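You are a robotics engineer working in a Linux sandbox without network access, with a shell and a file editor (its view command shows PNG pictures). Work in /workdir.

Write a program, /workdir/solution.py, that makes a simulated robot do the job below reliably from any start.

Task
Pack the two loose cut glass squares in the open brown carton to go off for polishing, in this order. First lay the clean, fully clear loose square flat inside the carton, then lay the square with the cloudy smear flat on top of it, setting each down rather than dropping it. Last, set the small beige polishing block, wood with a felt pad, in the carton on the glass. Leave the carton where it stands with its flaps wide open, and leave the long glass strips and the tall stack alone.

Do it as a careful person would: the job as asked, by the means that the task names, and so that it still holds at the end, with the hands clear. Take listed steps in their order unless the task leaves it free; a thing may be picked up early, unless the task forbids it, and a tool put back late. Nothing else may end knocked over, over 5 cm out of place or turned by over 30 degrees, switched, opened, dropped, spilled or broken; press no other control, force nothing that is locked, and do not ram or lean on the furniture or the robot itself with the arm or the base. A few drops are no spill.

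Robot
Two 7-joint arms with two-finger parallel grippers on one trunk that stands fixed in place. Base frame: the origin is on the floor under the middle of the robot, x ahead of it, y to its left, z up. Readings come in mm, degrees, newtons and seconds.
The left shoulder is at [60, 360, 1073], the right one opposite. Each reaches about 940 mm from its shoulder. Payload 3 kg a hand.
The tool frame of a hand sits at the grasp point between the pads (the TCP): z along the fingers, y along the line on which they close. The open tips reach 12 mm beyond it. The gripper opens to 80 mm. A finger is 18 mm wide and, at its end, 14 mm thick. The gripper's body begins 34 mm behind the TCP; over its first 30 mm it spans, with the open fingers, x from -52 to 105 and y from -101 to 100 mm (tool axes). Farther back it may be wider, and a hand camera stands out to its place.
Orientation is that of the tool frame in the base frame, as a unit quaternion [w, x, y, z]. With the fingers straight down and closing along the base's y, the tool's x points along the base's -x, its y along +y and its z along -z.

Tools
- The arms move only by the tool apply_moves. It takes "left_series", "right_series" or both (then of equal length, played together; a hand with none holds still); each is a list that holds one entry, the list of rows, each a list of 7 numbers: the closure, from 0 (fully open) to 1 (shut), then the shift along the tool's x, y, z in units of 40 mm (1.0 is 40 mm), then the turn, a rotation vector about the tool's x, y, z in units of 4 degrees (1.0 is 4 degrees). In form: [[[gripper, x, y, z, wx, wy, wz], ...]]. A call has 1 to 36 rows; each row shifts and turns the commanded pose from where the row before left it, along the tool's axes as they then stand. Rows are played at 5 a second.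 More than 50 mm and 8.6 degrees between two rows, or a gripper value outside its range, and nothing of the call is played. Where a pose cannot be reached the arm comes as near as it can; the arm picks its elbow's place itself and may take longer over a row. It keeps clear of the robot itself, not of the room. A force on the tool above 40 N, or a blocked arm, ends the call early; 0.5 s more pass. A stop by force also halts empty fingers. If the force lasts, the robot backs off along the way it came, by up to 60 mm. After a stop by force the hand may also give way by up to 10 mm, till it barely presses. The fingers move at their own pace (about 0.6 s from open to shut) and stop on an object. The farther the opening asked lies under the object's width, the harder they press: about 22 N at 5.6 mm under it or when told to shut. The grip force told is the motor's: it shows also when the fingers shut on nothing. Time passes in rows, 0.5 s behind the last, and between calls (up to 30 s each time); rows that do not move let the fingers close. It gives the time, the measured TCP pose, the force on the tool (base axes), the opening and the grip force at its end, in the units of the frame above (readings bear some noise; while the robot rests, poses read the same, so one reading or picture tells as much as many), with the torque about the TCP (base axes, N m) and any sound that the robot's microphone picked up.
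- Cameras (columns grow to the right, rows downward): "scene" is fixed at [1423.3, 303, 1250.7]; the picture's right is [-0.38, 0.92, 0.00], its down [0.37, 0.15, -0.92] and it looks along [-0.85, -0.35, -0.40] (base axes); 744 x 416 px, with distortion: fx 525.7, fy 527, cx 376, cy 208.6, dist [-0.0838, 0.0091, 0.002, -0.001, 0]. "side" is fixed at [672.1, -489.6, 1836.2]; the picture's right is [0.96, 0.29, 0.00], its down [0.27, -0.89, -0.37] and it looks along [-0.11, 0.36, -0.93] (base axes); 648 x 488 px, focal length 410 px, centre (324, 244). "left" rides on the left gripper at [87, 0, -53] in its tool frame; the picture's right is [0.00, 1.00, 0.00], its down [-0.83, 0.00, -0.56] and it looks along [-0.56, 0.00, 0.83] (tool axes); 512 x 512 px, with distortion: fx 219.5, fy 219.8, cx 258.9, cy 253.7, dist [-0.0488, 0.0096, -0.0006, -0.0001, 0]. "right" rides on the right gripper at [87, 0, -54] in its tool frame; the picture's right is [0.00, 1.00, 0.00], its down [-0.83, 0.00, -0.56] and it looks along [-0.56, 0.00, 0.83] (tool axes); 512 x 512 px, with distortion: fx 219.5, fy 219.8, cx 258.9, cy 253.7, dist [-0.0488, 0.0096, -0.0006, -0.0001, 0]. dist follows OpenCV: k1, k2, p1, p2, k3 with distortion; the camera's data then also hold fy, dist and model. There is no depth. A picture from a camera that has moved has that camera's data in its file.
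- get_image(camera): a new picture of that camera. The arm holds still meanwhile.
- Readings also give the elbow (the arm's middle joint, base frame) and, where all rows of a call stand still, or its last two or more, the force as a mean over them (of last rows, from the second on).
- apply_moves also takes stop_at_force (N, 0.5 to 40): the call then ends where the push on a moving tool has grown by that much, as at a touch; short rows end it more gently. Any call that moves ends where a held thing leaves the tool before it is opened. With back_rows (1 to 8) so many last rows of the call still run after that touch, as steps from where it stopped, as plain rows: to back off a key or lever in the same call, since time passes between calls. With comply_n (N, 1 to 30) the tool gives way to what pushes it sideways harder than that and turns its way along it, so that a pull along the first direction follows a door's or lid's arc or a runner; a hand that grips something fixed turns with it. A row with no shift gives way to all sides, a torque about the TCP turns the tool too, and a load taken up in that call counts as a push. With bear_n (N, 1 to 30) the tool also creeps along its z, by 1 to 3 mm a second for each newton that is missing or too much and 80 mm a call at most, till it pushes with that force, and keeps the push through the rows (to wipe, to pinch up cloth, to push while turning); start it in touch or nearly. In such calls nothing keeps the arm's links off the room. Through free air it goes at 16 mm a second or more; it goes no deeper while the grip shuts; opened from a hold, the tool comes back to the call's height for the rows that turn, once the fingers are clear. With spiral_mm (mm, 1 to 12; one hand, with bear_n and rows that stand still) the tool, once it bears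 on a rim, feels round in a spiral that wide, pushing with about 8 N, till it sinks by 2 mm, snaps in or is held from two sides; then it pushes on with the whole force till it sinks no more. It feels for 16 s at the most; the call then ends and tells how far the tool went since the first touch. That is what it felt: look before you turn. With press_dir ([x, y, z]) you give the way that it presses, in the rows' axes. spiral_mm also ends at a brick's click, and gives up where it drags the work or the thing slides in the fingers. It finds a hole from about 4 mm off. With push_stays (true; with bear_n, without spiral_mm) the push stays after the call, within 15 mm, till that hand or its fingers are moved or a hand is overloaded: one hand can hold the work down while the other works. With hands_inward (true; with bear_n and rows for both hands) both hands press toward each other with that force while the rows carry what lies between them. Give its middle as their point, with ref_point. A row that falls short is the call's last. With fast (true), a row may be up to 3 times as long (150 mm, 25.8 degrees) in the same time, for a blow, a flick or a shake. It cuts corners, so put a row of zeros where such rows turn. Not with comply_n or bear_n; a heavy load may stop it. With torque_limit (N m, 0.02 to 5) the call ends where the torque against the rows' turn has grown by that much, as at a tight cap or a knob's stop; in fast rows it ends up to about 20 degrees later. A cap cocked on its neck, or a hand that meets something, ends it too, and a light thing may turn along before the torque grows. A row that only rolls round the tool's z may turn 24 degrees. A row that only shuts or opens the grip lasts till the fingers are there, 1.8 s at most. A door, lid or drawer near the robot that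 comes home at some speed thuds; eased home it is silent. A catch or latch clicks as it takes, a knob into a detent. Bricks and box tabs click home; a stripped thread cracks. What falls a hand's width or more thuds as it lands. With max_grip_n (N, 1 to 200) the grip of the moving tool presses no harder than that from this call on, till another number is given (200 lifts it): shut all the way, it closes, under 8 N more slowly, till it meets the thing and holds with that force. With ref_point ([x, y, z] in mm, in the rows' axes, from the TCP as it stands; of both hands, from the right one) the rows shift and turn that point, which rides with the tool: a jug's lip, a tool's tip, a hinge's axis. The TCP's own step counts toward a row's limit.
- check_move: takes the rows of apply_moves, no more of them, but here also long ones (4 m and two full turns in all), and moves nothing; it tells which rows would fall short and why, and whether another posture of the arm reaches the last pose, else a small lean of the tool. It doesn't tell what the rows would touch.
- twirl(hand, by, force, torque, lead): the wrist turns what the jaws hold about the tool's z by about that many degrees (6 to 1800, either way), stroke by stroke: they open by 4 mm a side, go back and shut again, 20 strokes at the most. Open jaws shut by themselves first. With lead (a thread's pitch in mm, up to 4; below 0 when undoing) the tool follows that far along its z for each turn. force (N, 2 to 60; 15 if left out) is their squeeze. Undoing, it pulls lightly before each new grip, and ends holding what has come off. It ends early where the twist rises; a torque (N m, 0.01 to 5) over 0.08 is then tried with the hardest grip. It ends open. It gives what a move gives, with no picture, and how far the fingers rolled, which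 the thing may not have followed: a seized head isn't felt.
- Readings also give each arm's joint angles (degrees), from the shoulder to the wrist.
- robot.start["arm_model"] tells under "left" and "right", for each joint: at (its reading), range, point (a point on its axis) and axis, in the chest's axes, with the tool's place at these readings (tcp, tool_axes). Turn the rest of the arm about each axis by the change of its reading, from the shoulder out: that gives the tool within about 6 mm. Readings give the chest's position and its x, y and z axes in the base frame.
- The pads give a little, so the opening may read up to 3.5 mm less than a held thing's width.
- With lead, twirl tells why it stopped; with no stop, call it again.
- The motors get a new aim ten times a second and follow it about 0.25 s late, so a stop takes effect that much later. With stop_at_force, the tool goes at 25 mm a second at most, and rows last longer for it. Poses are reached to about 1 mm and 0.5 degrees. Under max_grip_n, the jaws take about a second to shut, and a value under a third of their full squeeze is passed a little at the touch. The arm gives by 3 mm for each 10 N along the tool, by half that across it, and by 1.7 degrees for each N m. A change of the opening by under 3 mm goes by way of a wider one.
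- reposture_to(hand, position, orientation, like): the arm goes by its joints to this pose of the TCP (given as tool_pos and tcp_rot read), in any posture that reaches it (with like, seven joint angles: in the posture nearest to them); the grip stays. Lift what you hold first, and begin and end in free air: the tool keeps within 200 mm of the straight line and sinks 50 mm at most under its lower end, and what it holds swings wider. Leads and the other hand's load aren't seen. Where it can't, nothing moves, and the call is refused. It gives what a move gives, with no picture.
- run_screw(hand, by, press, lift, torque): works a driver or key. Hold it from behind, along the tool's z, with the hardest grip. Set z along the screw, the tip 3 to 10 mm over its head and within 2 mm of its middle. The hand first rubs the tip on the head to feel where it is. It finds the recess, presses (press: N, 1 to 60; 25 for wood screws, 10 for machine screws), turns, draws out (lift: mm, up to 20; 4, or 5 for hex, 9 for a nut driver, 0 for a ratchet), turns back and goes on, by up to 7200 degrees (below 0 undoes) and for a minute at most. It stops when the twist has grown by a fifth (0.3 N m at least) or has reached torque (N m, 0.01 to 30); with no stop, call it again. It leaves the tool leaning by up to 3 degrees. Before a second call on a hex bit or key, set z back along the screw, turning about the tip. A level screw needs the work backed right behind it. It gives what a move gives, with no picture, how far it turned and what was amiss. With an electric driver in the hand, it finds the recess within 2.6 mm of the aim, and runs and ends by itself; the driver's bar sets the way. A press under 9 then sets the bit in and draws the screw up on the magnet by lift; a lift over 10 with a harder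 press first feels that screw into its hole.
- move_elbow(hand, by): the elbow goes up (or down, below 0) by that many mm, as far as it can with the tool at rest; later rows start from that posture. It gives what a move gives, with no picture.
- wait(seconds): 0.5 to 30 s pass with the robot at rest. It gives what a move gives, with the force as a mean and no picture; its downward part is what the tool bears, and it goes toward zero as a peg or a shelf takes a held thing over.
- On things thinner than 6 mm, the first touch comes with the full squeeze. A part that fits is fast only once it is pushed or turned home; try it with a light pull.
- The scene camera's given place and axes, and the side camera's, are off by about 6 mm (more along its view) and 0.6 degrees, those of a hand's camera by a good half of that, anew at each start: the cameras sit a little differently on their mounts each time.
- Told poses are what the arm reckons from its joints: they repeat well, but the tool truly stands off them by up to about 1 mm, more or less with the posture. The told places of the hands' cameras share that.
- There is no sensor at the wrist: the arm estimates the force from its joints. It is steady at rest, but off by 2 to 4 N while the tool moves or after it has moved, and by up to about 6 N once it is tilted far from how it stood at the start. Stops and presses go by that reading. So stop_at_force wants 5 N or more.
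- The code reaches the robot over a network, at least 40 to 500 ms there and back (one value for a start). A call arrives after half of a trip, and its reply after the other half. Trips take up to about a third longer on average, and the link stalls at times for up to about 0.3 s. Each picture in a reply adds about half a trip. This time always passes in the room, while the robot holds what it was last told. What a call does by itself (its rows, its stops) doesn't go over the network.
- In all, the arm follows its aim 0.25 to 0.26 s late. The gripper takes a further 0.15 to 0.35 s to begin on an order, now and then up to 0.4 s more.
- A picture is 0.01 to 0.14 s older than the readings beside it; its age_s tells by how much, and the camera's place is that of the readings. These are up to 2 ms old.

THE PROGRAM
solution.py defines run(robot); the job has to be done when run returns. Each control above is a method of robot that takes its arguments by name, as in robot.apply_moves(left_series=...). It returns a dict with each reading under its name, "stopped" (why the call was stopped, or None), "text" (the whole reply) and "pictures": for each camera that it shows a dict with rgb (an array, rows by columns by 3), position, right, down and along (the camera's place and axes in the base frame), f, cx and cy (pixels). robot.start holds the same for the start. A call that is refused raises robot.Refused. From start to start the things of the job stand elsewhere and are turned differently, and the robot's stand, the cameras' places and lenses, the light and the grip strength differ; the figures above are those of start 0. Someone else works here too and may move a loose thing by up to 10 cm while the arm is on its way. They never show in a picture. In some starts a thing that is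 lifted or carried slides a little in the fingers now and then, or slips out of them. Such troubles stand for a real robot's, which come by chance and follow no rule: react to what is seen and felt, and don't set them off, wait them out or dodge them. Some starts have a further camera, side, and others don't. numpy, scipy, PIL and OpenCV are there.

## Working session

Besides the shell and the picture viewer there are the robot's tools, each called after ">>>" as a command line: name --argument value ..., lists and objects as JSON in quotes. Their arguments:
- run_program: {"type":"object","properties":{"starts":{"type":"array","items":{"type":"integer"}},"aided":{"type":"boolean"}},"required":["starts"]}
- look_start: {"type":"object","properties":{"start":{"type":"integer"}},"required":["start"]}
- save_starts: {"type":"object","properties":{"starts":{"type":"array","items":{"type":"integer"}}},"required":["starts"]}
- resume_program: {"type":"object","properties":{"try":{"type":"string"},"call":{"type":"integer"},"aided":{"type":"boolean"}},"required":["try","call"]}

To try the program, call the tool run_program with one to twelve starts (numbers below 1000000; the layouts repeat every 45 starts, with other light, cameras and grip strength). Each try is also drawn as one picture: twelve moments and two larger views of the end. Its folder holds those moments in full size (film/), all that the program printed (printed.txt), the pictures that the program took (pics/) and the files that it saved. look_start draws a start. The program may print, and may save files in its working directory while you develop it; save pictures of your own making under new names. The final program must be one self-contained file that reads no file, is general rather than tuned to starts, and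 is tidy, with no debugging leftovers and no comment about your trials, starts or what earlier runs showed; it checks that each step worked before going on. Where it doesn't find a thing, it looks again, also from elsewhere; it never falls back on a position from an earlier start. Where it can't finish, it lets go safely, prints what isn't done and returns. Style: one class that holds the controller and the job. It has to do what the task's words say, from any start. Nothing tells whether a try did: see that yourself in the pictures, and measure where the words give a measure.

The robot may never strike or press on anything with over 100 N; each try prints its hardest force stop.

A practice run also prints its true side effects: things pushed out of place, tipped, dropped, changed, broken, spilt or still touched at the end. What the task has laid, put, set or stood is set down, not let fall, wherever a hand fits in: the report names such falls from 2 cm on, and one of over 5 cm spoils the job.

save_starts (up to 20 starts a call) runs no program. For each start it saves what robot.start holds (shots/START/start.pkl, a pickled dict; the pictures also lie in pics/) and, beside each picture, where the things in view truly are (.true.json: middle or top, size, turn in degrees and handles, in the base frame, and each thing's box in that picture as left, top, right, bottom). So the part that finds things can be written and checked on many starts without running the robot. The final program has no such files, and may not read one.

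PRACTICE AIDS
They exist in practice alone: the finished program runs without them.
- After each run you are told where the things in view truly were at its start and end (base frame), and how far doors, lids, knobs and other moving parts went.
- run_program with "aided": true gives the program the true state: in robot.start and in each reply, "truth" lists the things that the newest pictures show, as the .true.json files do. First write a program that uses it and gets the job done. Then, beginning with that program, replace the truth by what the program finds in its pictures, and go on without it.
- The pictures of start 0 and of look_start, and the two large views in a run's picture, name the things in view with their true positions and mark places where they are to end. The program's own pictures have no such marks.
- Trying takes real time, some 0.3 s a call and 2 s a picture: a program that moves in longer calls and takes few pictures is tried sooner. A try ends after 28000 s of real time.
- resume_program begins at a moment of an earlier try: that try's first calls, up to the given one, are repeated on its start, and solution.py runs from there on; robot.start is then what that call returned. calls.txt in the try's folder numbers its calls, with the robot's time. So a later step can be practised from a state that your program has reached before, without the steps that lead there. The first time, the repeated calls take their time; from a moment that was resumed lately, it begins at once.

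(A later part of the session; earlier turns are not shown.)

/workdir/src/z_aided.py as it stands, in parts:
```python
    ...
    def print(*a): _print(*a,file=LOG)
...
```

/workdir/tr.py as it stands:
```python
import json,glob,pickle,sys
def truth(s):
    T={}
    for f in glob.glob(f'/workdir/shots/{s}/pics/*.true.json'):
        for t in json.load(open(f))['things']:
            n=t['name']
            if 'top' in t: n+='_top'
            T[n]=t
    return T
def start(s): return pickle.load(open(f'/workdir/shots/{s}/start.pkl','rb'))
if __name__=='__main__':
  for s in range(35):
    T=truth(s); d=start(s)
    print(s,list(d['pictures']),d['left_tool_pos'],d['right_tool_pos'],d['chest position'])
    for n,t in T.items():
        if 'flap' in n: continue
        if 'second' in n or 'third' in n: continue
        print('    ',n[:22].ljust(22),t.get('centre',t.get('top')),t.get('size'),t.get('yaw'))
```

View /workdir/runs/013_start46/film.png

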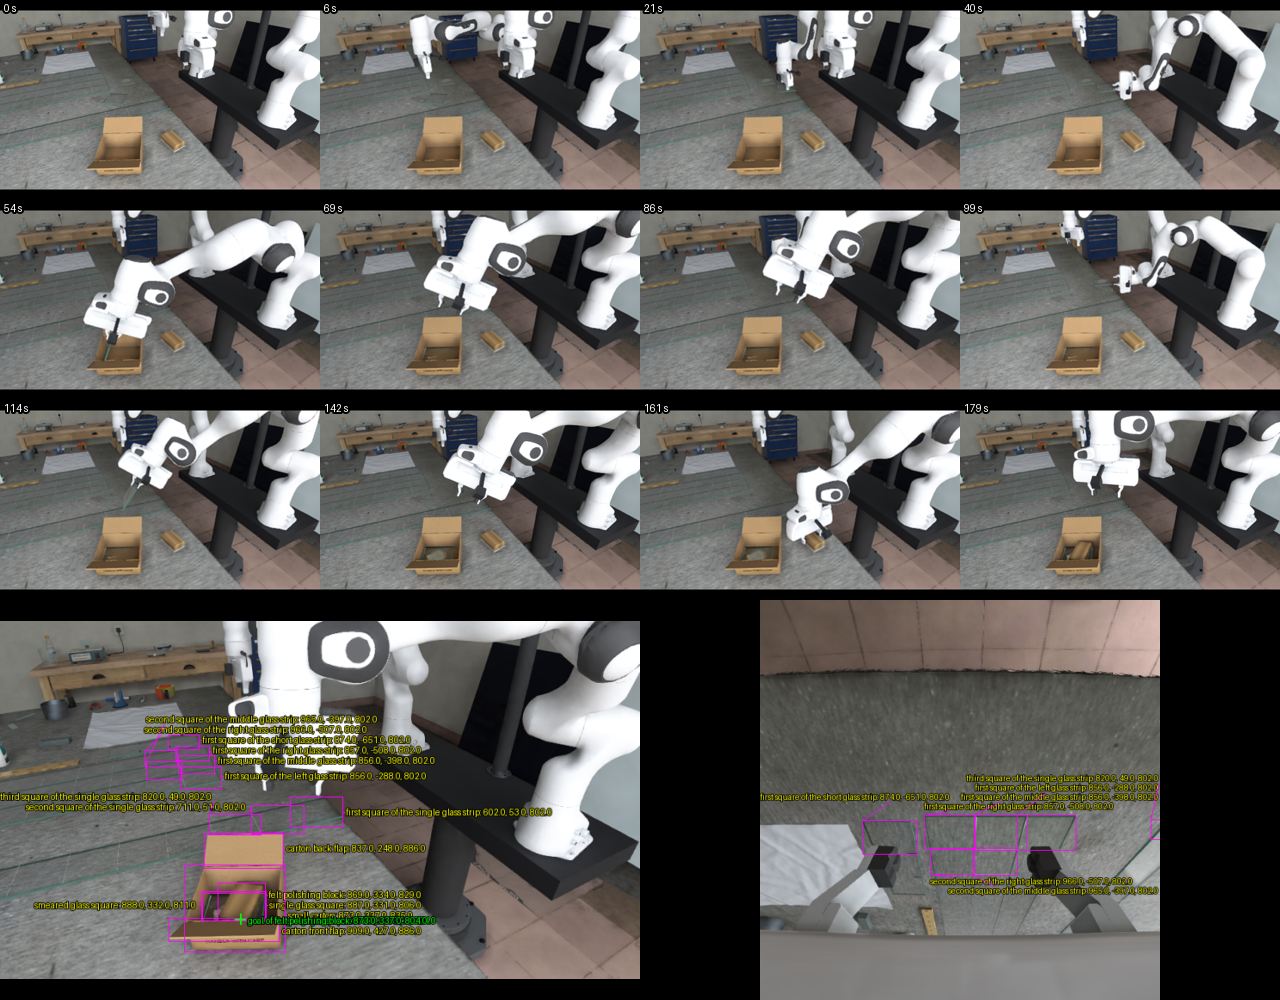

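```bash
cd /workdir; for s in 45 47 51 71 77; do echo == $s; cut -c1-230 runs/013_start$s/log.txt | head -30; done
```

```text
== 45
{'yaw': 36.0, 'roll': 0.0, 'lean': 0.9, 'offset': 0.2, 'steep': 57.8, 'slope': 64.0, 'last': 26.2, 'opening': 44.6, 'short': 0.0, 'bite': 3.0}
square clear [ 614. -262.  -36.] expected [ 614. -262.  -36.]
square clear [ 533. -214.  -16.] expected [ 525.1 -210.7  -10.9]
square clear [ 529. -207.  -13.] expected [ 525.1 -201.   -10.9]
lifted  t 41 inhand [-1.8  0.3 50.6] yaw -13.0 tilt 0 [820.0, 825.0] carton [0. 0. 0.] op 4.8 F [ 0.5  1.  -2.3] q [  61.   49.    4.  106. -126.   78.   68.] st 537 
carry   t 44 inhand [-1.8 -0.  51.5] yaw -10.0 tilt 46 [836.0, 918.0] carton [0. 0. 0.] op 4.8 F [ 0.3 -0.4 -1.7] q [ 34.  23.   4. 118. -95.  21.  25.] st 458 
carry   t 47 inhand [-1.7 -0.4 51.4] yaw 33.0 tilt 45 [893.0, 974.0] carton [0. 0. 0.] op 4.8 F [-1.1  0.6 -3. ] q [ 24.  44.   2.  76. -56.  49.   2.] st 646 
carry   t 48 inhand [-2.7 -0.1 50.8] yaw 36.0 tilt 46 [894.0, 976.0] carton [0. 0. 0.] op 4.8 F [ 1.  -0.7 -2.8] q [ 24.  49.   2.  67. -53.  53.   0.] st 669 
inside  t 51 inhand [-1.4 -0.3 50.8] yaw 36.0 tilt 58 [810.0, 905.0] carton [0. 0. 0.] op 4.8 F [ 0.8 -1.1 -1.8] q [ 18.  62.   7.  52. -42.  55. -12.] st 699 
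stood   t 53 inhand [-1.5 -0.2 51.2] yaw 36.0 tilt 58 [805.0, 900.0] carton [0. 0. 0.] op 4.8 F [ 1.1 -1.1 -1.7] q [ 17.  64.   7.  49. -42.  55. -13.] st 703 
opened  t 54 inhand [ -2.6 -10.1  49.6] yaw 36.0 tilt 47 [804.0, 887.0] carton [0. 0. 0.] op 44.9 F [ 1.3 -1.6 -0.7] q [ 17.  65.   7.  48. -42.  56. -14.] st 704 
low     t 58 inhand [-2.  12.9 52.4] yaw 36.0 tilt 25 [804.0, 855.0] carton [2. 0. 0.] op 45.1 F [ 0.1  0.2 -1.2] q [ 16.  64.  10.  52. -38.  56. -14.] st 700 
off     t 60 inhand [-2.6 -1.4 80.1] yaw 36.0 tilt 0 [804.0, 809.0] carton [2. 1. 0.] op 44.7 F [ 0.8  1.  -1.2] q [ 16.  62.  10.  54. -38.  56. -14.] st 697 
out     t 63 inhand [ -2.1 -31.5 223.2] yaw 36.0 tilt 0 [804.0, 809.0] carton [2. 1. 0.] op 44.7 F [ 0.2 -0.9 -0.7] q [ 18.  49.  12.  58. -35.  66. -17.] st 691 
{'yaw': 36.0, 'roll': 0.0, 'lean': -0.0, 'offset': 0.6, 'steep': 58.0, 'slope': 63.5, 'last': 24.8, 'opening': 47.4, 'short': 0.0, 'bite': 3.0}
square smeared [ 564. -499.  -70.] expected [ 564. -499.  -70.]
   STOP apply_moves stopped in row 5 (right hand): the force on the tool passed its limit at 40 N (the readings are from after the stop); the commanded pose is now the measured one
square smeared [ 561. -483.  -74.] expected [ 525.2 -280.  -100. ]
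   STOP apply_moves stopped in row 5 (right hand): the force on the tool passed its limit at 40 N (the readings are from after the stop); the commanded pose is now the measured one
square smeared [ 560. -474.  -78.] expected [ 525.2 -280.  -100. ]
   STOP apply_moves stopped in row 4 (right hand): the force on the tool passed its limit at 40 N (the readings are from after the stop); the commanded pose is now the measured one
   STOP apply_moves stopped in row 5 (right hand): the force on the tool passed its limit at 40 N (the readings are from after the stop); the commanded pose is now the measured one
square smeared [ 558. -456.  -82.] expected [ 525.2 -280.  -100. ]
not done: the smeared square could not be slid to the edge
== 47
{'yaw': 313.0, 'roll': 0.0, 'lean': 1.3, 'offset': -0.2, 'steep': 68.7, 'slope': 64.0, 'last': 26.1, 'opening': 43.8, 'short': 0.0, 'bite': 3.0}
square clear [ 790. -115. -122.] expected [ 790. -115. -122.]
square clear [ 528. -198. -102.] expected [ 525.1 -200.  -101.3]
lifted  t 38 inhand [-0.8 -0.4 52.4] yaw -102.0 tilt 0 [820.0, 825.0] carton [0. 0. 0.] op 4.7 F [ 2.4  2.8 -1.2] q [  60.   49.    5.  107. -126.   79.   68.] st 531 
carry   t 41 inhand [-0.4 -0.7 55.4] yaw -107.0 tilt 57 [845.0, 941.0] carton [0. 0. 0.] op 4.6 F [ 2.4 -0.6 -0.5] q [ 20.  18.  12. 124. -66.  13. -15.] st 445 
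carry   t 44 inhand [-0.7 -0.1 55.6] yaw -136.0 tilt 57 [898.0, 994.0] carton [0. 0. 0.] op 4.5 F [ 1.9  1.8 -1.2] q [ -66.   26.   75.  133.  -14.   14. -123.] st 433 
inside  t 47 inhand [-0.7 -0.3 55. ] yaw -137.0 tilt 69 [805.0, 910.0] carton [0. 0. 0.] op 4.5 F [ 1.7  1.4 -0.6] q [ -35.   30.   46.  122.  -25.   20. -111.] st 482 
stood   t 50 inhand [-0.1 -0.4 55.6] yaw -137.0 tilt 69 [804.0, 909.0] carton [ 1. -1.  0.] op 4.5 F [0.9 2.3 0.2] q [ -34.   31.   46.  121.  -25.   20. -110.] st 487 STOP
opened  t 51 inhand [ 0.3 -8.9 50. ] yaw -137.0 tilt 58 [804.0, 899.0] carton [ 1. -1.  0.] op 43.6 F [ 1.7  0.6 -0.4] q [ -32.   32.   44.  120.  -26.   20. -110.] st 490 
low     t 56 inhand [ 0.1 15.1 52.5] yaw -137.0 tilt 25 [804.0, 854.0] carton [ 1. -2.  0.] op 43.6 F [0.2 3.1 0.7] q [ -39.   33.   44.  130.  -28.    8. -113.] st 446 
off     t 58 inhand [-0.6 -0.5 80.2] yaw -137.0 tilt 0 [804.0, 809.0] carton [ 1. -2.  0.] op 43.5 F [2.3 1.4 0.9] q [ -41.   32.   46.  130.  -27.    9. -114.] st 442 
out     t 61 inhand [ -1.6 -30.3 224.2] yaw -137.0 tilt 0 [804.0, 809.0] carton [ 1. -2.  0.] op 43.5 F [1.7 1.9 0.2] q [ -84.   23.   91.  135.  -15.   26. -121.] st 425 
{'yaw': 313.0, 'roll': 0.0, 'lean': 0.4, 'offset': -1.0, 'steep': 68.1, 'slope': 64.0, 'last': 24.6, 'opening': 45.6, 'short': 0.0, 'bite': 3.0}
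square smeared [ 670. -339.  -14.] expected [ 670. -339.  -14.]
square smeared [ 528. -257.  -10.] expected [ 525.4 -255.5  -10.4]
lifted  t 98 inhand [ 0.4  0.4 51.4] yaw -11.0 tilt 0 [819.0, 824.0] carton [0. 0. 0.] op 4.7 F [ 1.7  3.2 -0.7] q [  59.   56.   11.   94. -124.   79.   60.] st 585 
carry   t 101 inhand [ 0.9 -0.6 58.2] yaw -11.0 tilt 53 [821.0, 912.0] carton [0. 0. 0.] op 4.5 F [ 1.4  0.3 -1.9] q [ 24.  25.  19. 116. -81.  25.  10.] st 477 
carry   t 104 inhand [ 1.3 -2.5 65.4] yaw -44.0 tilt 59 [901.0, 997.0] carton [0. 0. 0.] op 4.3 F [ 2.1  1.4 -1.2] q [ -68.   27.   78.  134.  -25.   13. -108.] st 423 
   STOP apply_moves stopped in row 1 (left hand): the held thing left the tool; the commanded pose is now the measured one
carry   t 104 inhand [ 10.7 -85.7 169.4] yaw -137.0 tilt 175 [809.0, 823.0] carton [ 1. -1.  0.] op 0.0 F [1.  1.6 0.3] q [ -68.   28.   78.  134.  -26.   13. -108.] st 424 STOP
not done: the square slipped out of the fingers
== 51
{'yaw': -26.0, 'roll': 0.0, 'lean': 1.6, 'offset': 0.2, 'steep': 67.5, 'slope': 63.6, 'last': 26.3, 'opening': 46.0, 'short': 0.0, 'bite': 3.0}
square clear [ 541. -138.  137.] expected [ 541. -138.  137.]
square clear [ 480. -193.  165.] expected [ 475.  -200.   168.4]
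lifted  t 30 inhand [-1.4 -0.4 51.4] yaw 165.0 tilt 0 [820.0, 825.0] carton [0. 0. 0.] op 4.7 F [-1.2  0.3 -1. ] q [  62.   46.    7.  114. -126.   82.   70.] st 501 
carry   t 33 inhand [-2.1 -0.4 51.7] yaw 163.0 tilt 55 [919.0, 1011.0] carton [0. 0. 0.] op 4.7 F [-1.4  0.1 -0.4] q [ 25.   5.  11. 131. -51.  16. -25.] st 423 
carry   t 35 inhand [-2.2 -0.2 52. ] yaw 155.0 tilt 56 [913.0, 1006.0] carton [0. 0. 0.] op 4.7 F [-1.  -1.2  0.7] q [  -4.    9.   22.  133.    4.    4. -102.] st 435 
inside  t 39 inhand [-1.6 -0.3 51.5] yaw 155.0 tilt 68 [809.0, 913.0] carton [0. 0. 0.] op 4.7 F [-1.3 -0.4 -0.9] q [  8.  25.  10. 119.  -8.  14. -93.] st 500 
stood   t 41 inhand [-2.   0.3 51.4] yaw 155.0 tilt 67 [804.0, 907.0] carton [0. 0. 0.] op 4.7 F [-1.2 -0.4  0.2] q [ 10.  26.   8. 118.  -6.  14. -94.] st 506 
opened  t 42 inhand [-1.8 -9.7 49.3] yaw 154.0 tilt 57 [804.0, 898.0] carton [ 1. -1.  0.] op 46.0 F [-1.7  0.7  0.3] q [ 10.  27.   7. 117.  -6.  14. -93.] st 508 
low     t 48 inhand [-1.3 12.6 52. ] yaw 154.0 tilt 25 [804.0, 855.0] carton [ 1. -1.  0.] op 46.0 F [-1.1  0.9  0.8] q [  8.  26.   8. 128.  -6.   0. -94.] st 459 
off     t 50 inhand [-1.5 -2.3 80.6] yaw 154.0 tilt 0 [804.0, 809.0] carton [ 1. -2.  0.] op 46.0 F [-1.6  1.7  0.2] q [  8.  24.   9. 129.  -6.   1. -94.] st 454 
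out     t 52 inhand [ -4. -33. 224.] yaw 154.0 tilt 0 [804.0, 809.0] carton [ 1. -2.  0.] op 46.0 F [-1.3  0.4  0.4] q [  -3.    1.   20.  135.    6.   18. -104.] st 427 
{'yaw': -26.0, 'roll': 0.0, 'lean': 0.2, 'offset': -0.1, 'steep': 67.9, 'slope': 64.0, 'last': 24.6, 'opening': 44.1, 'short': 0.0, 'bite': 3.0}
square smeared [ 555. -359.    0.] expected [ 555. -359.    0.]
square smeared [ 478. -280.  -11.] expected [ 475.3 -280.   -10.2]
lifted  t 82 inhand [-0.  -0.6 50.9] yaw -11.0 tilt 0 [820.0, 825.0] carton [0. 0. 0.] op 4.7 F [ 0.  -0.3 -1. ] q [  67.   56.    6.   94. -118.   79.   60.] st 584 
carry   t 86 inhand [-0.3 -0.8 51.5] yaw -11.0 tilt 52 [847.0, 936.0] carton [0. 0. 0.] op 4.7 F [-0.7 -0.6 -1.6] q [ 32.  17.  13. 124. -78.  24.  12.] st 442 
carry   t 88 inhand [ 0.2 -0.3 51.8] yaw -25.0 tilt 56 [910.0, 1004.0] carton [0. 0. 0.] op 4.7 F [-0.5 -0.7 -0.8] q [  -7.   10.   26.  132.    5.    5. -104.] st 439 
inside  t 92 inhand [ 0.  -0.3 51.7] yaw -25.0 tilt 68 [815.0, 918.0] carton [0. 0. 0.] op 4.7 F [-1.   0.7 -0.4] q [  4.  25.  14. 119.  -7.  15. -94.] st 502 
stood   t 94 inhand [-0.5  0.2 51.3] yaw -25.0 tilt 68 [809.0, 912.0] carton [1. 0. 0.] op 4.7 F [-0.7  0.2 -0.3] q [  5.  26.  13. 117.  -7.  15. -94.] st 510 
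opened  t 95 inhand [ 0.4 -9.7 51.2] yaw -26.0 tilt 58 [809.0, 904.0] carton [1. 0. 0.] op 43.7 F [-1.2  0.6  1.4] q [  5.  27.  13. 117.  -7.  15. -94.] st 511 
low     t 101 inhand [-1.1 15.  50.1] yaw -26.0 tilt 24 [809.0, 858.0] carton [1. 0. 0.] op 43.7 F [-1.8  0.8  0.8] q [  4.  26.  12. 127.  -9.   2. -94.] st 462 
off     t 103 inhand [-1.8  1.2 77.5] yaw -26.0 tilt 0 [809.0, 814.0] carton [1. 0. 0.] op 43.7 F [-0.2  0.1  0.5] q [  3.  24.  13. 128.  -8.   3. -94.] st 456 
out     t 105 inhand [ -2.9 -28.3 221. ] yaw -26.0 tilt 0 [809.0, 814.0] carton [1. 0. 0.] op 43.7 F [-1.1 -1.2  0. ] q [  -9.    2.   27.  134.    8.   20. -106.] st 431 
block [628. 379.  35.] 1.888291398352019 2.951250346131473 [ 27.6   4.8   5.4   5.2   9.9 270.9  -1.3   0.    0.2  -0.4]
gripped t 132 inhand [ 80.2 -60.8  17.2] yaw 38.0 tilt 0 [800.0, 830.0] carton [0. 0. 0.] op 0.0 F [-1.6 -0.3  0.7] q [-14.  31.  10. 114.  -4.  40.  33.] st 522 
lifted  t 134 inhand [ 69.5 -60.9 116.6] yaw 38.0 tilt 0 [800.0, 830.0] carton [0. 0. 0.] op 0.0 F [-1.2 -0.5 -0.3] q [-14.  20.  11. 114.  -2.  51.  32.] st 524 
over    t 139 inhand [ 111.5 -110.8  133.9] yaw 38.0 tilt 0 [800.0, 830.0] carton [0. 0. 0.] op 0.0 F [-0.4 -0.2  1.5] q [ -8.  28.  32. 104. -23.  54. -80.] st 562 
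low     t 142 inhand [ 117.1 -109.9   40.6] yaw 38.0 tilt 0 [800.0, 830.0] carton [0. 0. 0.] op 0.0 F [-1.4  0.   0.2] q [ -5.  37.  27. 105. -30.  45. -76.] st 556 
down    t 144 inhand [ 117.6 -109.8   33.2] yaw 38.0 tilt 0 [800.0, 830.0] carton [0. 0. 0.] op 0.0 F [-1.  -0.3  0.9] q [ -4.  38.  27. 105. -30.  44. -76.] st 556 
== 71
{'yaw': 71.0, 'roll': 180.0, 'lean': -16.1, 'offset': 27.5, 'steep': 60.8, 'slope': 64.0, 'last': 28.9, 'opening': 45.6, 'short': 0.2, 'bite': 3.0}
square clear [ 787. -167.  117.] expected [ 787. -167.  117.]
square clear [ 531. -199.   97.] expected [ 528.8 -200.    96.1]
lifted  t 40 inhand [11.8  0.8 57.5] yaw 97.0 tilt 0 [819.0, 824.0] carton [0. 0. 0.] op 4.6 F [-2.2 -1.1 -3.9] q [  62.   48.    4.  108. -123.   79. -112.] st 527 
carry   t 43 inhand [11.8  0.4 58. ] yaw 122.0 tilt 49 [837.0, 923.0] carton [0. 0. 0.] op 4.6 F [-1.3 -0.7 -2.9] q [  33.   22.    7.  118.  -80.   34. -137.] st 474 
carry   t 47 inhand [11.7  0.4 57.4] yaw 148.0 tilt 49 [926.0, 1012.0] carton [0. 0. 0.] op 4.6 F [-0.6 -0.8 -2.8] q [  18.   33.    4.   88.  -56.   45. -160.] st 607 
carry   t 50 inhand [11.6  0.9 57.5] yaw 161.0 tilt 48 [904.0, 990.0] carton [0. 0. 0.] op 4.6 F [-1.  -1.  -5.3] q [  14.   60.    2.   46.  -48.   59. -170.] st 706 
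inside  t 54 inhand [ 9.7  0.7 58.8] yaw 162.0 tilt 61 [807.0, 906.0] carton [0. 0. 0.] op 4.6 F [-2.8 -0.8 -1.3] q [   7.   69.    7.   41.  -40.   53. -175.] st 712 
stood   t 56 inhand [ 9.3  0.2 59.3] yaw 162.0 tilt 60 [804.0, 902.0] carton [2. 1. 0.] op 4.6 F [-0.5 -0.3 -1.7] q [   6.   70.    7.   41.  -40.   52. -176.] st 712 STOP
opened  t 58 inhand [11.8  9.  56.1] yaw 161.0 tilt 49 [804.0, 890.0] carton [2. 2. 0.] op 45.1 F [-0.8  0.  -2.1] q [   7.   72.    8.   35.  -39.   56. -178.] st 716 
low     t 62 inhand [ 13.5 -10.6  59.8] yaw 161.0 tilt 28 [804.0, 859.0] carton [2. 2. 0.] op 45.1 F [-0.7 -1.1 -1.5] q [   7.   69.    8.   44.  -39.   51. -174.] st 709 
off     t 64 inhand [ 7.5  6.2 88.7] yaw 161.0 tilt 0 [804.0, 809.0] carton [2. 2. 0.] op 45.1 F [-1.3 -0.7 -2.5] q [   7.   67.    8.   47.  -39.   51. -173.] st 706 
out     t 67 inhand [ -8.8  37.3 228.6] yaw 161.0 tilt 0 [804.0, 809.0] carton [2. 2. 0.] op 45.1 F [-0.8 -0.4 -1.7] q [   7.   48.   11.   60.  -38.   57. -173.] st 686 
{'yaw': 71.0, 'roll': 180.0, 'lean': -16.2, 'offset': 27.2, 'steep': 57.4, 'slope': 63.9, 'last': 25.3, 'opening': 48.4, 'short': 0.2, 'bite': 3.0}
square smeared [ 587. -360.   92.] expected [ 587. -360.   92.]
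square smeared [ 531. -281.   96.] expected [ 528.8 -280.    96.2]
lifted  t 101 inhand [11.1  0.6 56.2] yaw 96.0 tilt 0 [820.0, 825.0] carton [0. 0. 0.] op 4.6 F [-0.4 -0.3 -4.7] q [  58.   57.   12.   92. -126.   79. -121.] st 593 
carry   t 104 inhand [10.9  1.  56.6] yaw 115.0 tilt 43 [833.0, 911.0] carton [0. 0. 0.] op 4.6 F [-1.5  0.2 -2.9] q [  29.   25.   20.  118.  -93.   43. -129.] st 470 
carry   t 107 inhand [ 7.   0.5 60.7] yaw 144.0 tilt 45 [889.0, 975.0] carton [0. 0. 0.] op 4.6 F [-1.5  0.  -4.7] q [  15.   30.   13.   99.  -73.   45. -148.] st 561 
carry   t 110 inhand [ 1.7  0.8 64.1] yaw 167.0 tilt 45 [886.0, 978.0] carton [0. 0. 0.] op 4.6 F [-1.4 -1.3 -4.8] q [  11.   61.    9.   47.  -59.   61. -166.] st 705 
   SHORT left [924.5 265.9 905.8] [923.8 262.2 914.2] [5.8, 69.6, 13.8, 39.3, -50.9, 56.9, -172.6]
inside  t 113 inhand [  2.2 -25.3  58.2] yaw 167.0 tilt 25 [849.0, 915.0] carton [16. 14. 10.] op 9.9 F [ 0.  -4.  11.6] q [   6.   70.   14.   39.  -51.   57. -173.] st 712 
stood   t 115 inhand [  1.5 -24.8  59.2] yaw 168.0 tilt 27 [848.0, 917.0] carton [20. 18. 13.] op 9.5 F [-1.3  0.3  2.8] q [   6.   70.   13.   39.  -51.   57. -173.] st 713 STOP
opened  t 116 inhand [-14.4  -2.3  99.8] yaw 176.0 tilt 0 [809.0, 814.0] carton [18. 51. 15.] op 48.4 F [-0.5  0.8 -2.8] q [   5.   72.   14.   37.  -50.   56. -173.] st 714 
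low     t 120 inhand [ -0.3 -36.4  78.4] yaw 174.0 tilt 11 [815.0, 841.0] carton [18. 41. 13.] op 47.5 F [3.2 3.5 8.2] q [   3.   71.   17.   42.  -47.   54. -173.] st 711 
off     t 123 inhand [ -5.5 -19.5  90.4] yaw 176.0 tilt 0 [809.0, 814.0] carton [ 8. 27. 15.] op 48.4 F [ 0.6  2.  -1.7] q [   3.   68.   17.   46.  -47.   53. -171.] st 707 
out     t 126 inhand [-24.2  11.4 232.1] yaw 176.0 tilt 0 [809.0, 814.0] carton [ 8. 26. 15.] op 48.4 F [-2.3  1.7 -2.8] q [   2.   50.   19.   59.  -45.   59. -171.] st 687 
block [788. 291. 128.] 16.90676978377747 56.30928092061044 [-32.    1.9 -28.2   4.1   9.7 270.    9.2   0.   -5.8   1. ]
slide 2.382618864037063 [ 10.    0.    0.   -4.1 -26.3   0.  -23.5   5.4  -0.4   0.3] expect [764.  296.6 128. ]
block [766. 296. 128.] 16.90676978377747 16.476071589661966 [-32.    1.  -27.   -8.5   9.5 270.1   8.2   0.1  -7.    0.3]
== 77
{'yaw': 86.0, 'roll': 0.0, 'lean': 0.7, 'offset': -0.0, 'steep': 68.3, 'slope': 63.8, 'last': 26.2, 'opening': 46.5, 'short': 0.1, 'bite': 3.0}
square clear [ 669. -166.  136.] expected [ 669. -166.  136.]
square clear [ 479. -197.  166.] expected [ 475.2 -200.   169.3]
lifted  t 33 inhand [ 0.4  0.2 52. ] yaw 166.0 tilt 0 [819.0, 825.0] carton [0. 0. 0.] op 4.7 F [ 2.4 -1.1 -1.1] q [  63.   46.    7.  113. -125.   82.   70.] st 505 
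carry   t 36 inhand [ 0.5 -0.1 52.1] yaw 176.0 tilt 57 [833.0, 927.0] carton [0. 0. 0.] op 4.7 F [ 0.9 -1.  -1.6] q [ 30.  15.   8. 128. -68.  22.   5.] st 428 
carry   t 39 inhand [ 0.8  0.2 52. ] yaw -123.0 tilt 56 [908.0, 1002.0] carton [0. 0. 0.] op 4.7 F [-1.2 -3.1 -1.7] q [ 20.  12.  -1. 117. -44.  51.  14.] st 496 
carry   t 41 inhand [ 1.1 -0.6 51.9] yaw -93.0 tilt 56 [893.0, 987.0] carton [0. 0. 0.] op 4.7 F [-1.1 -1.8 -2.5] q [ 14.  27.  -7.  96. -34.  64.  22.] st 586 
inside  t 44 inhand [ 0.7 -0.7 51.7] yaw -92.0 tilt 69 [809.0, 914.0] carton [0. 0. 0.] op 4.7 F [ 0.3 -2.2 -0.9] q [  5.  31.  -5. 100. -25.  52.  13.] st 577 
stood   t 46 inhand [ 1.1 -0.3 52. ] yaw -92.0 tilt 68 [804.0, 908.0] carton [0. 0. 0.] op 4.7 F [-1.3 -2.2  2.4] q [  5.  32.  -5. 100. -25.  51.  13.] st 577 
opened  t 48 inhand [ -0.3 -10.5  48.3] yaw -94.0 tilt 57 [804.0, 898.0] carton [0. 0. 0.] op 46.2 F [-2.3 -2.4 -0.9] q [  5.  33.  -5.  99. -25.  51.  13.] st 579 
low     t 53 inhand [-0.3 12.2 51.9] yaw -94.0 tilt 26 [804.0, 856.0] carton [0. 0. 0.] op 46.2 F [-1.2 -0.5  0.4] q [ 11.  36.  -6.  99. -30.  51.  22.] st 577 
off     t 55 inhand [ 0.4 -3.5 80.6] yaw -94.0 tilt 0 [804.0, 809.0] carton [0. 0. 0.] op 46.1 F [-0.6 -1.5 -0.4] q [ 11.  35.  -6.  99. -29.  52.  22.] st 578 
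out     t 58 inhand [ -0.2 -35.2 222.5] yaw -94.0 tilt 0 [804.0, 809.0] carton [0. 0. 0.] op 46.1 F [-1.3 -0.7 -1.9] q [ 14.  25.  -4.  94. -26.  68.  17.] st 598 
{'yaw': 86.0, 'roll': 0.0, 'lean': -0.1, 'offset': -0.1, 'steep': 67.5, 'slope': 64.0, 'last': 24.6, 'opening': 46.3, 'short': 0.0, 'bite': 3.0}
square smeared [ 582. -383.   76.] expected [ 582. -383.   76.]
square smeared [ 478. -281.   80.] expected [ 475.4 -280.    80.1]
lifted  t 89 inhand [ 0.7  0.1 50.2] yaw 80.0 tilt 0 [819.0, 825.0] carton [0. 0. 0.] op 4.7 F [ 2.5 -1.2 -2.8] q [  68.   56.    6.   93. -117.   79.   60.] st 587 
carry   t 92 inhand [ 0.5  0.1 50.6] yaw 80.0 tilt 52 [828.0, 917.0] carton [0. 0. 0.] op 4.7 F [ 1.1 -1.2 -2. ] q [ 33.  20.  12. 122. -82.  24.  17.] st 445 
carry   t 95 inhand [ 1.  -0.3 51.4] yaw 133.0 tilt 56 [872.0, 965.0] carton [0. 0. 0.] op 4.7 F [ 0.3 -1.8 -2.3] q [ 21.  12.   4. 124. -52.  43.  17.] st 462 
carry   t 97 inhand [ 0.8 -0.5 50.8] yaw 176.0 tilt 56 [899.0, 993.0] carton [0. 0. 0.] op 4.7 F [-1.8 -2.4 -2.1] q [ 12.  26.  -4.  97. -36.  64.  22.] st 584 
inside  t 100 inhand [ 0.8 -0.1 50.9] yaw 176.0 tilt 67 [814.0, 918.0] carton [0. 0. 0.] op 4.7 F [ 0.3 -2.1 -0.2] q [  4.  31.  -3. 100. -28.  51.  16.] st 574 
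stood   t 103 inhand [ 0.5 -0.1 51.3] yaw 176.0 tilt 67 [809.0, 913.0] carton [0. 0. 0.] op 4.7 F [-0.2 -2.7 -1. ] q [  4.  31.  -3. 100. -28.  51.  16.] st 574 
opened  t 104 inhand [ -0.1 -10.4  49.5] yaw 176.0 tilt 56 [809.0, 902.0] carton [0. 0. 0.] op 46.1 F [-0.1 -1.9 -0.7] q [  3.  32.  -3. 100. -27.  50.  15.] st 574 
low     t 110 inhand [-0.5 12.9 49.4] yaw 176.0 tilt 25 [809.0, 859.0] carton [0. 0. 0.] op 46.1 F [ 0.  -1.   0.5] q [  8.  35.  -4. 100. -32.  50.  23.] st 575 
off     t 112 inhand [-1.  -2.3 77.3] yaw 176.0 tilt 0 [809.0, 814.0] carton [0. 0. 0.] op 46.0 F [ 0.4 -0.8 -0.8] q [  9.  34.  -4. 100. -31.  51.  22.] st 575 
out     t 115 inhand [ -0.8 -32.3 220.2] yaw 176.0 tilt 0 [809.0, 814.0] carton [0. 0. 0.] op 46.0 F [-0.6 -1.1 -2.5] q [ 11.  24.  -2.  94. -28.  67.  18.] st 595 
block [ 875.  388. -127.] 1.8699454972465417 101.95274697468248 [-31.8   7.9  18.5 -18.   -1.3 241.5  13.5  -1.7  -1.3  -1.4]
slide 28.473571448716736 [  80.     0.9    6.3   -9.5   -8.   -17.   -12.4 -179.2  -28.9  -32.1] expect [ 833.6  176.7 -127. ]
not done: the finger tips found nothing to press on
```

```bash
cd /workdir; tail -45 runs/010_start3/solution.py; cat p3.py; cat lib.py | head -40; python3 -c "
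from tr import start
import numpy as np
for s in range(0,35,3):
    d=start(s); print(s,d['chest position'],d['left_tool_pos'],d['right_tool_pos'],d['left_tcp_rot'],list(d['pictures']))
"
```

```text
        if 'sound' in r['text'] or 'heard' in r['text']: print([l for l in r['text'].split('\n') if 'sound' in l or 'heard' in l])
        s.cmd[h]=(p,R) if r['stopped'] or 'bear_n' in kw or np.linalg.norm(s.err[0])>6 or s.err[1]>3 else end
        return r
    def go(s,h,p=None,R=None,g=None,**kw): return s.path(h,[(p,R,g)],**kw)
    def by(s,h,d,**kw): return s.go(h,s.cmd[h][0]+np.asarray(d,float),**kw)
    def repose(s,h,p,R,like=None):
        kw={} if like is None else {'like':[float(x) for x in like]}
        r=s.note(s.r.reposture_to(hand=h,position=[float(x) for x in p],orientation=Rquat(R),**kw)); s.cmd[h]=(np.array(p,float),R); s.err=(s.pose(h)[0]-p,ang(R,s.pose(h)[1])); return r
    def show(s,h,tag=''):
        l=s.last; print(tag,h,'t',l['t'],'p',l[h+'_tool_pos'],'err',getattr(s,'err',[0,0])[0],round(getattr(s,'err',[0,0])[1],2),'F',l[h+'_contact_force'],'T',l[h+'_ft_torque'],'op',l[h+'_opening'],l[h+'_gripper_force'],'q',l[h+'_joint angles'])
    def pic(s,cam,name=None):
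        r=s.note(s.r.get_image(camera=cam)); p=r['pictures'][cam]
        if name:
            p=dict(p); p['state']={k:v for k,v in s.last.items() if k not in('pictures','truth','text','arm_model')}; p['truth']=dict(s.truth)
            pickle.dump(p,open(name+'.pkl','wb'))
        return p
    def tell(s,*names):
        for n in names:
            t=s.truth.get(n,{}); print('   truth',n,t.get('centre'),t.get('yaw'),t.get('tilt'),t.get('foot_top_z'),t.get('now'))
G1,G2,BL,CT='single glass square','smeared glass square','felt polishing block','small carton'
CAM=np.array([87,0,-53.])
def both(b,goals):
    rows={}
    n=max(len(b.rows(h,[(p,R,0)])[0]) for h,(p,R) in goals.items())
    for h,(p,R) in goals.items():
        r,e=b.rows(h,[(p,R,0)]); rows[h+'_series']=[r+[[0,0,0,0,0,0,0]]*(n+1-len(r))]; b.cmd[h]=e
    r=b.note(b.r.apply_moves(**rows))
    for h,(p,R) in goals.items():
        if np.linalg.norm(b.pose(h)[0]-p)>4: print('short',h,p,b.pose(h)[0]); b.cmd[h]=b.pose(h)
def view(c,yaw,pitch=0):
    R=down(yaw)@rot([0,1,0],pitch); return np.array(c,float)-R@CAM,R
def aim(t,dist,yaw,pitch=0):
    R=down(yaw)@rot([0,1,0],pitch); d=R@[-np.sin(np.radians(17)),0,np.cos(np.radians(17))]
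    return np.array(t,float)-d*dist-R@CAM,R
def run(robot):
    b=B(robot)
    for k,(l,r) in enumerate([(([680,130,1200],50),([560,-520,1130],50)),(([560,330,1200],0),([470,-300,1130],0)),(([680,530,1200],-50),([560,-130,1130],-50))]):
        both(b,{'left':view(*l),'right':view(*r)}); b.pic('left',f'L{k}'); b.pic('right',f'R{k}')
    c=np.array(b.truth[CT+'_top']['top']); k=np.array(b.truth[BL]['centre'])
    az=lambda p:np.degrees(np.arctan2(p[1]-360,p[0]-60))
    far=lambda p:np.hypot(p[1]-360,p[0]-60)
    pit=lambda p:-np.clip((far(p)-760)/7,0,25)
    both(b,{'left':aim(c+[0,0,40],270,az(c)-25,pit(c)),'right':aim(b.truth[G1]['centre'],190,0,8)}); b.pic('left','C0'); b.pic('right','G0')
    both(b,{'left':aim(c+[0,0,40],270,az(c)+25,pit(c)),'right':aim(b.truth[G2]['centre'],190,0,8)}); b.pic('left','C1'); b.pic('right','G1')
    both(b,{'left':aim(k,290,az(k),pit(k))}); b.pic('left','B0')
from pv import *
np.set_printoptions(precision=3)
WOOD=[box([0,0,17.5],[89,54,21])]; STACK=[box([0,0,88],[112,112,176])]
def err(a,b,per=180): d=a-b; d[2]=wrap(d[2],per); return d.round(1)
ims=[]
for s in RUNS:
    P=calibrated(s); V=[load(P,s,k) for k in SV]; L=V[:3]; t=time.time()
    e=P.find_edge(V)
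    cf,cs=P.fit_spot(L,'brown',carton_shape(),P.densest(L,'brown',70,45),np.array([60,60,90]))
    sf,ss=P.fit_spot(L,'green',STACK,P.densest(L,'green',60,30),np.array([60,60,45]))
    V=list(P.without(P.without(V,carton_shape(),cf),[box([0,0,90],[125,125,180])],sf))
    C=P.square_candidates(V,(e-60,950,-700,700),P.top); t=time.time()-t
    print(s,'%.1fs'%t,'edge',e-P.edge,'scores',np.array([c[0] for c in C[:5]]),[c[1].round() for c in C[2:3]])
    for sc,sp in C[:2]:
        n=min(('single glass square','smeared glass square'),key=lambda n:norm((tspot(s,n)-sp)[:2])); tr=tspot(s,n)
        f,q=P.fit_square(V[3:],sp,P.top); G=load(P,s,'G0' if 'single' in n else 'G1'); g,gq=P.fit_square([G],f,P.top)
        P.squares[n]=f
        print('    ',n[:7],err(sp,tr,90),err(f,tr,90),q,err(g,tr,90),gq,np.median(P.smear(V[3:],f,P.top),0),P.smear([G],f,P.top))
    st,lines=P.find_strips(V); im=np.dstack([lines*200]*3).astype(np.uint8)
    for c,a,h in st:
        q=(c+CORNERS*h@a.T); cv2.polylines(im,[cv2.convexHull(np.c_[(q[:,1]-AREA[2])/1.5,(q[:,0]-P.edge-8)/1.5].astype(np.int32))],True,(0,0,255))
    ims.append(im)
mont(ims,2,'v/a.png',0.85)
import numpy as np, cv2
from scipy.spatial.transform import Rotation as Rot
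def project(p,P):
    P=np.asarray(P,float); d=P-np.asarray(p['position'])
    z=d@np.asarray(p['along']); zz=np.maximum(z,1e-3)
    x=d@np.asarray(p['right'])/zz; y=d@np.asarray(p['down'])/zz
    k1,k2,p1,p2,k3=p.get('dist',np.zeros(5)); r2=x*x+y*y
    s=1+k1*r2+k2*r2**2+k3*r2**3
    xd=x*s+2*p1*x*y+p2*(r2+2*x*x); yd=y*s+p1*(r2+2*y*y)+2*p2*x*y
    u=p['f']*xd+p['cx']; v=p.get('fy',p['f'])*yd+p['cy']
    bad=(z<1)|(r2>4)
    return np.stack([np.where(bad,-1e4,u),np.where(bad,-1e4,v)],-1)
def ortho(p,x0,x1,y0,y1,z,res=1.0):
    xs=np.arange(x0,x1,res); ys=np.arange(y0,y1,res)
    X,Y=np.meshgrid(xs,ys,indexing='ij')
    uv=project(p,np.stack([X,Y,np.full_like(X,z)],-1)).astype(np.float32)
    return cv2.remap(p['rgb'],uv[...,0],uv[...,1],cv2.INTER_CUBIC)
def quatR(q): return Rot.from_quat([q[1],q[2],q[3],q[0]]).as_matrix()
0 [0.1, 0.0, 1073.2] [594.4, 180.8, 1102.7] [462.9, -335.7, 1102.9] [0.0, 0.001, 1.0, 0.0] ['scene', 'right', 'left', 'side']
3 [0.0, -0.2, 1073.0] [495.9, 170.7, 1104.5] [573.0, -324.8, 1106.0] [0.001, 0.002, 1.0, 0.001] ['scene', 'right', 'left', 'side']
6 [0.0, 0.1, 1072.9] [585.4, 201.8, 1086.3] [610.8, -309.9, 1137.3] [0.0, 0.0, 1.0, 0.0] ['scene', 'right', 'left', 'side']
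9 [0.1, -0.1, 1072.9] [532.9, 178.9, 1051.5] [532.9, -209.3, 1143.7] [0.0, 0.0, 1.0, 0.0] ['scene', 'right', 'left', 'side']
12 [-0.1, 0.1, 1073.0] [610.3, 325.0, 1057.7] [588.4, -174.3, 1143.0] [-0.001, 0.0, 1.0, 0.0] ['scene', 'right', 'left', 'side']
15 [-0.0, 0.2, 1073.2] [446.4, 257.2, 1127.5] [531.0, -124.1, 1104.3] [-0.001, -0.001, 1.0, 0.001] ['scene', 'right', 'left', 'side']
18 [0.1, -0.0, 1073.0] [529.8, 306.0, 1047.9] [625.8, -121.1, 1104.0] [0.0, 0.0, 1.0, 0.0] ['scene', 'right', 'left', 'side']
21 [-0.0, 0.0, 1073.0] [639.8, 258.5, 1092.0] [465.8, -270.1, 1104.1] [0.0, 0.0, 1.0, 0.0] ['scene', 'right', 'left', 'side']
24 [-0.0, -0.1, 1073.0] [629.3, 177.1, 1101.2] [502.6, -254.9, 1076.2] [0.0, 0.0, 1.0, 0.0] ['scene', 'right', 'left', 'side']
27 [-0.0, -0.1, 1073.0] [595.4, 252.0, 1153.7] [624.3, -307.5, 1063.7] [0.0, -0.001, 1.0, 0.0] ['scene', 'right', 'left', 'side']
30 [0.1, -0.2, 1073.1] [627.2, 249.7, 1051.7] [573.8, -253.4, 1046.2] [0.0, 0.0, 1.0, 0.0] ['scene', 'right', 'left', 'side']
33 [0.0, 0.1, 1073.0] [609.8, 258.4, 1154.8] [648.2, -259.4, 1070.8] [0.0, 0.0, 1.0, 0.0] ['scene', 'right', 'left', 'side']
```

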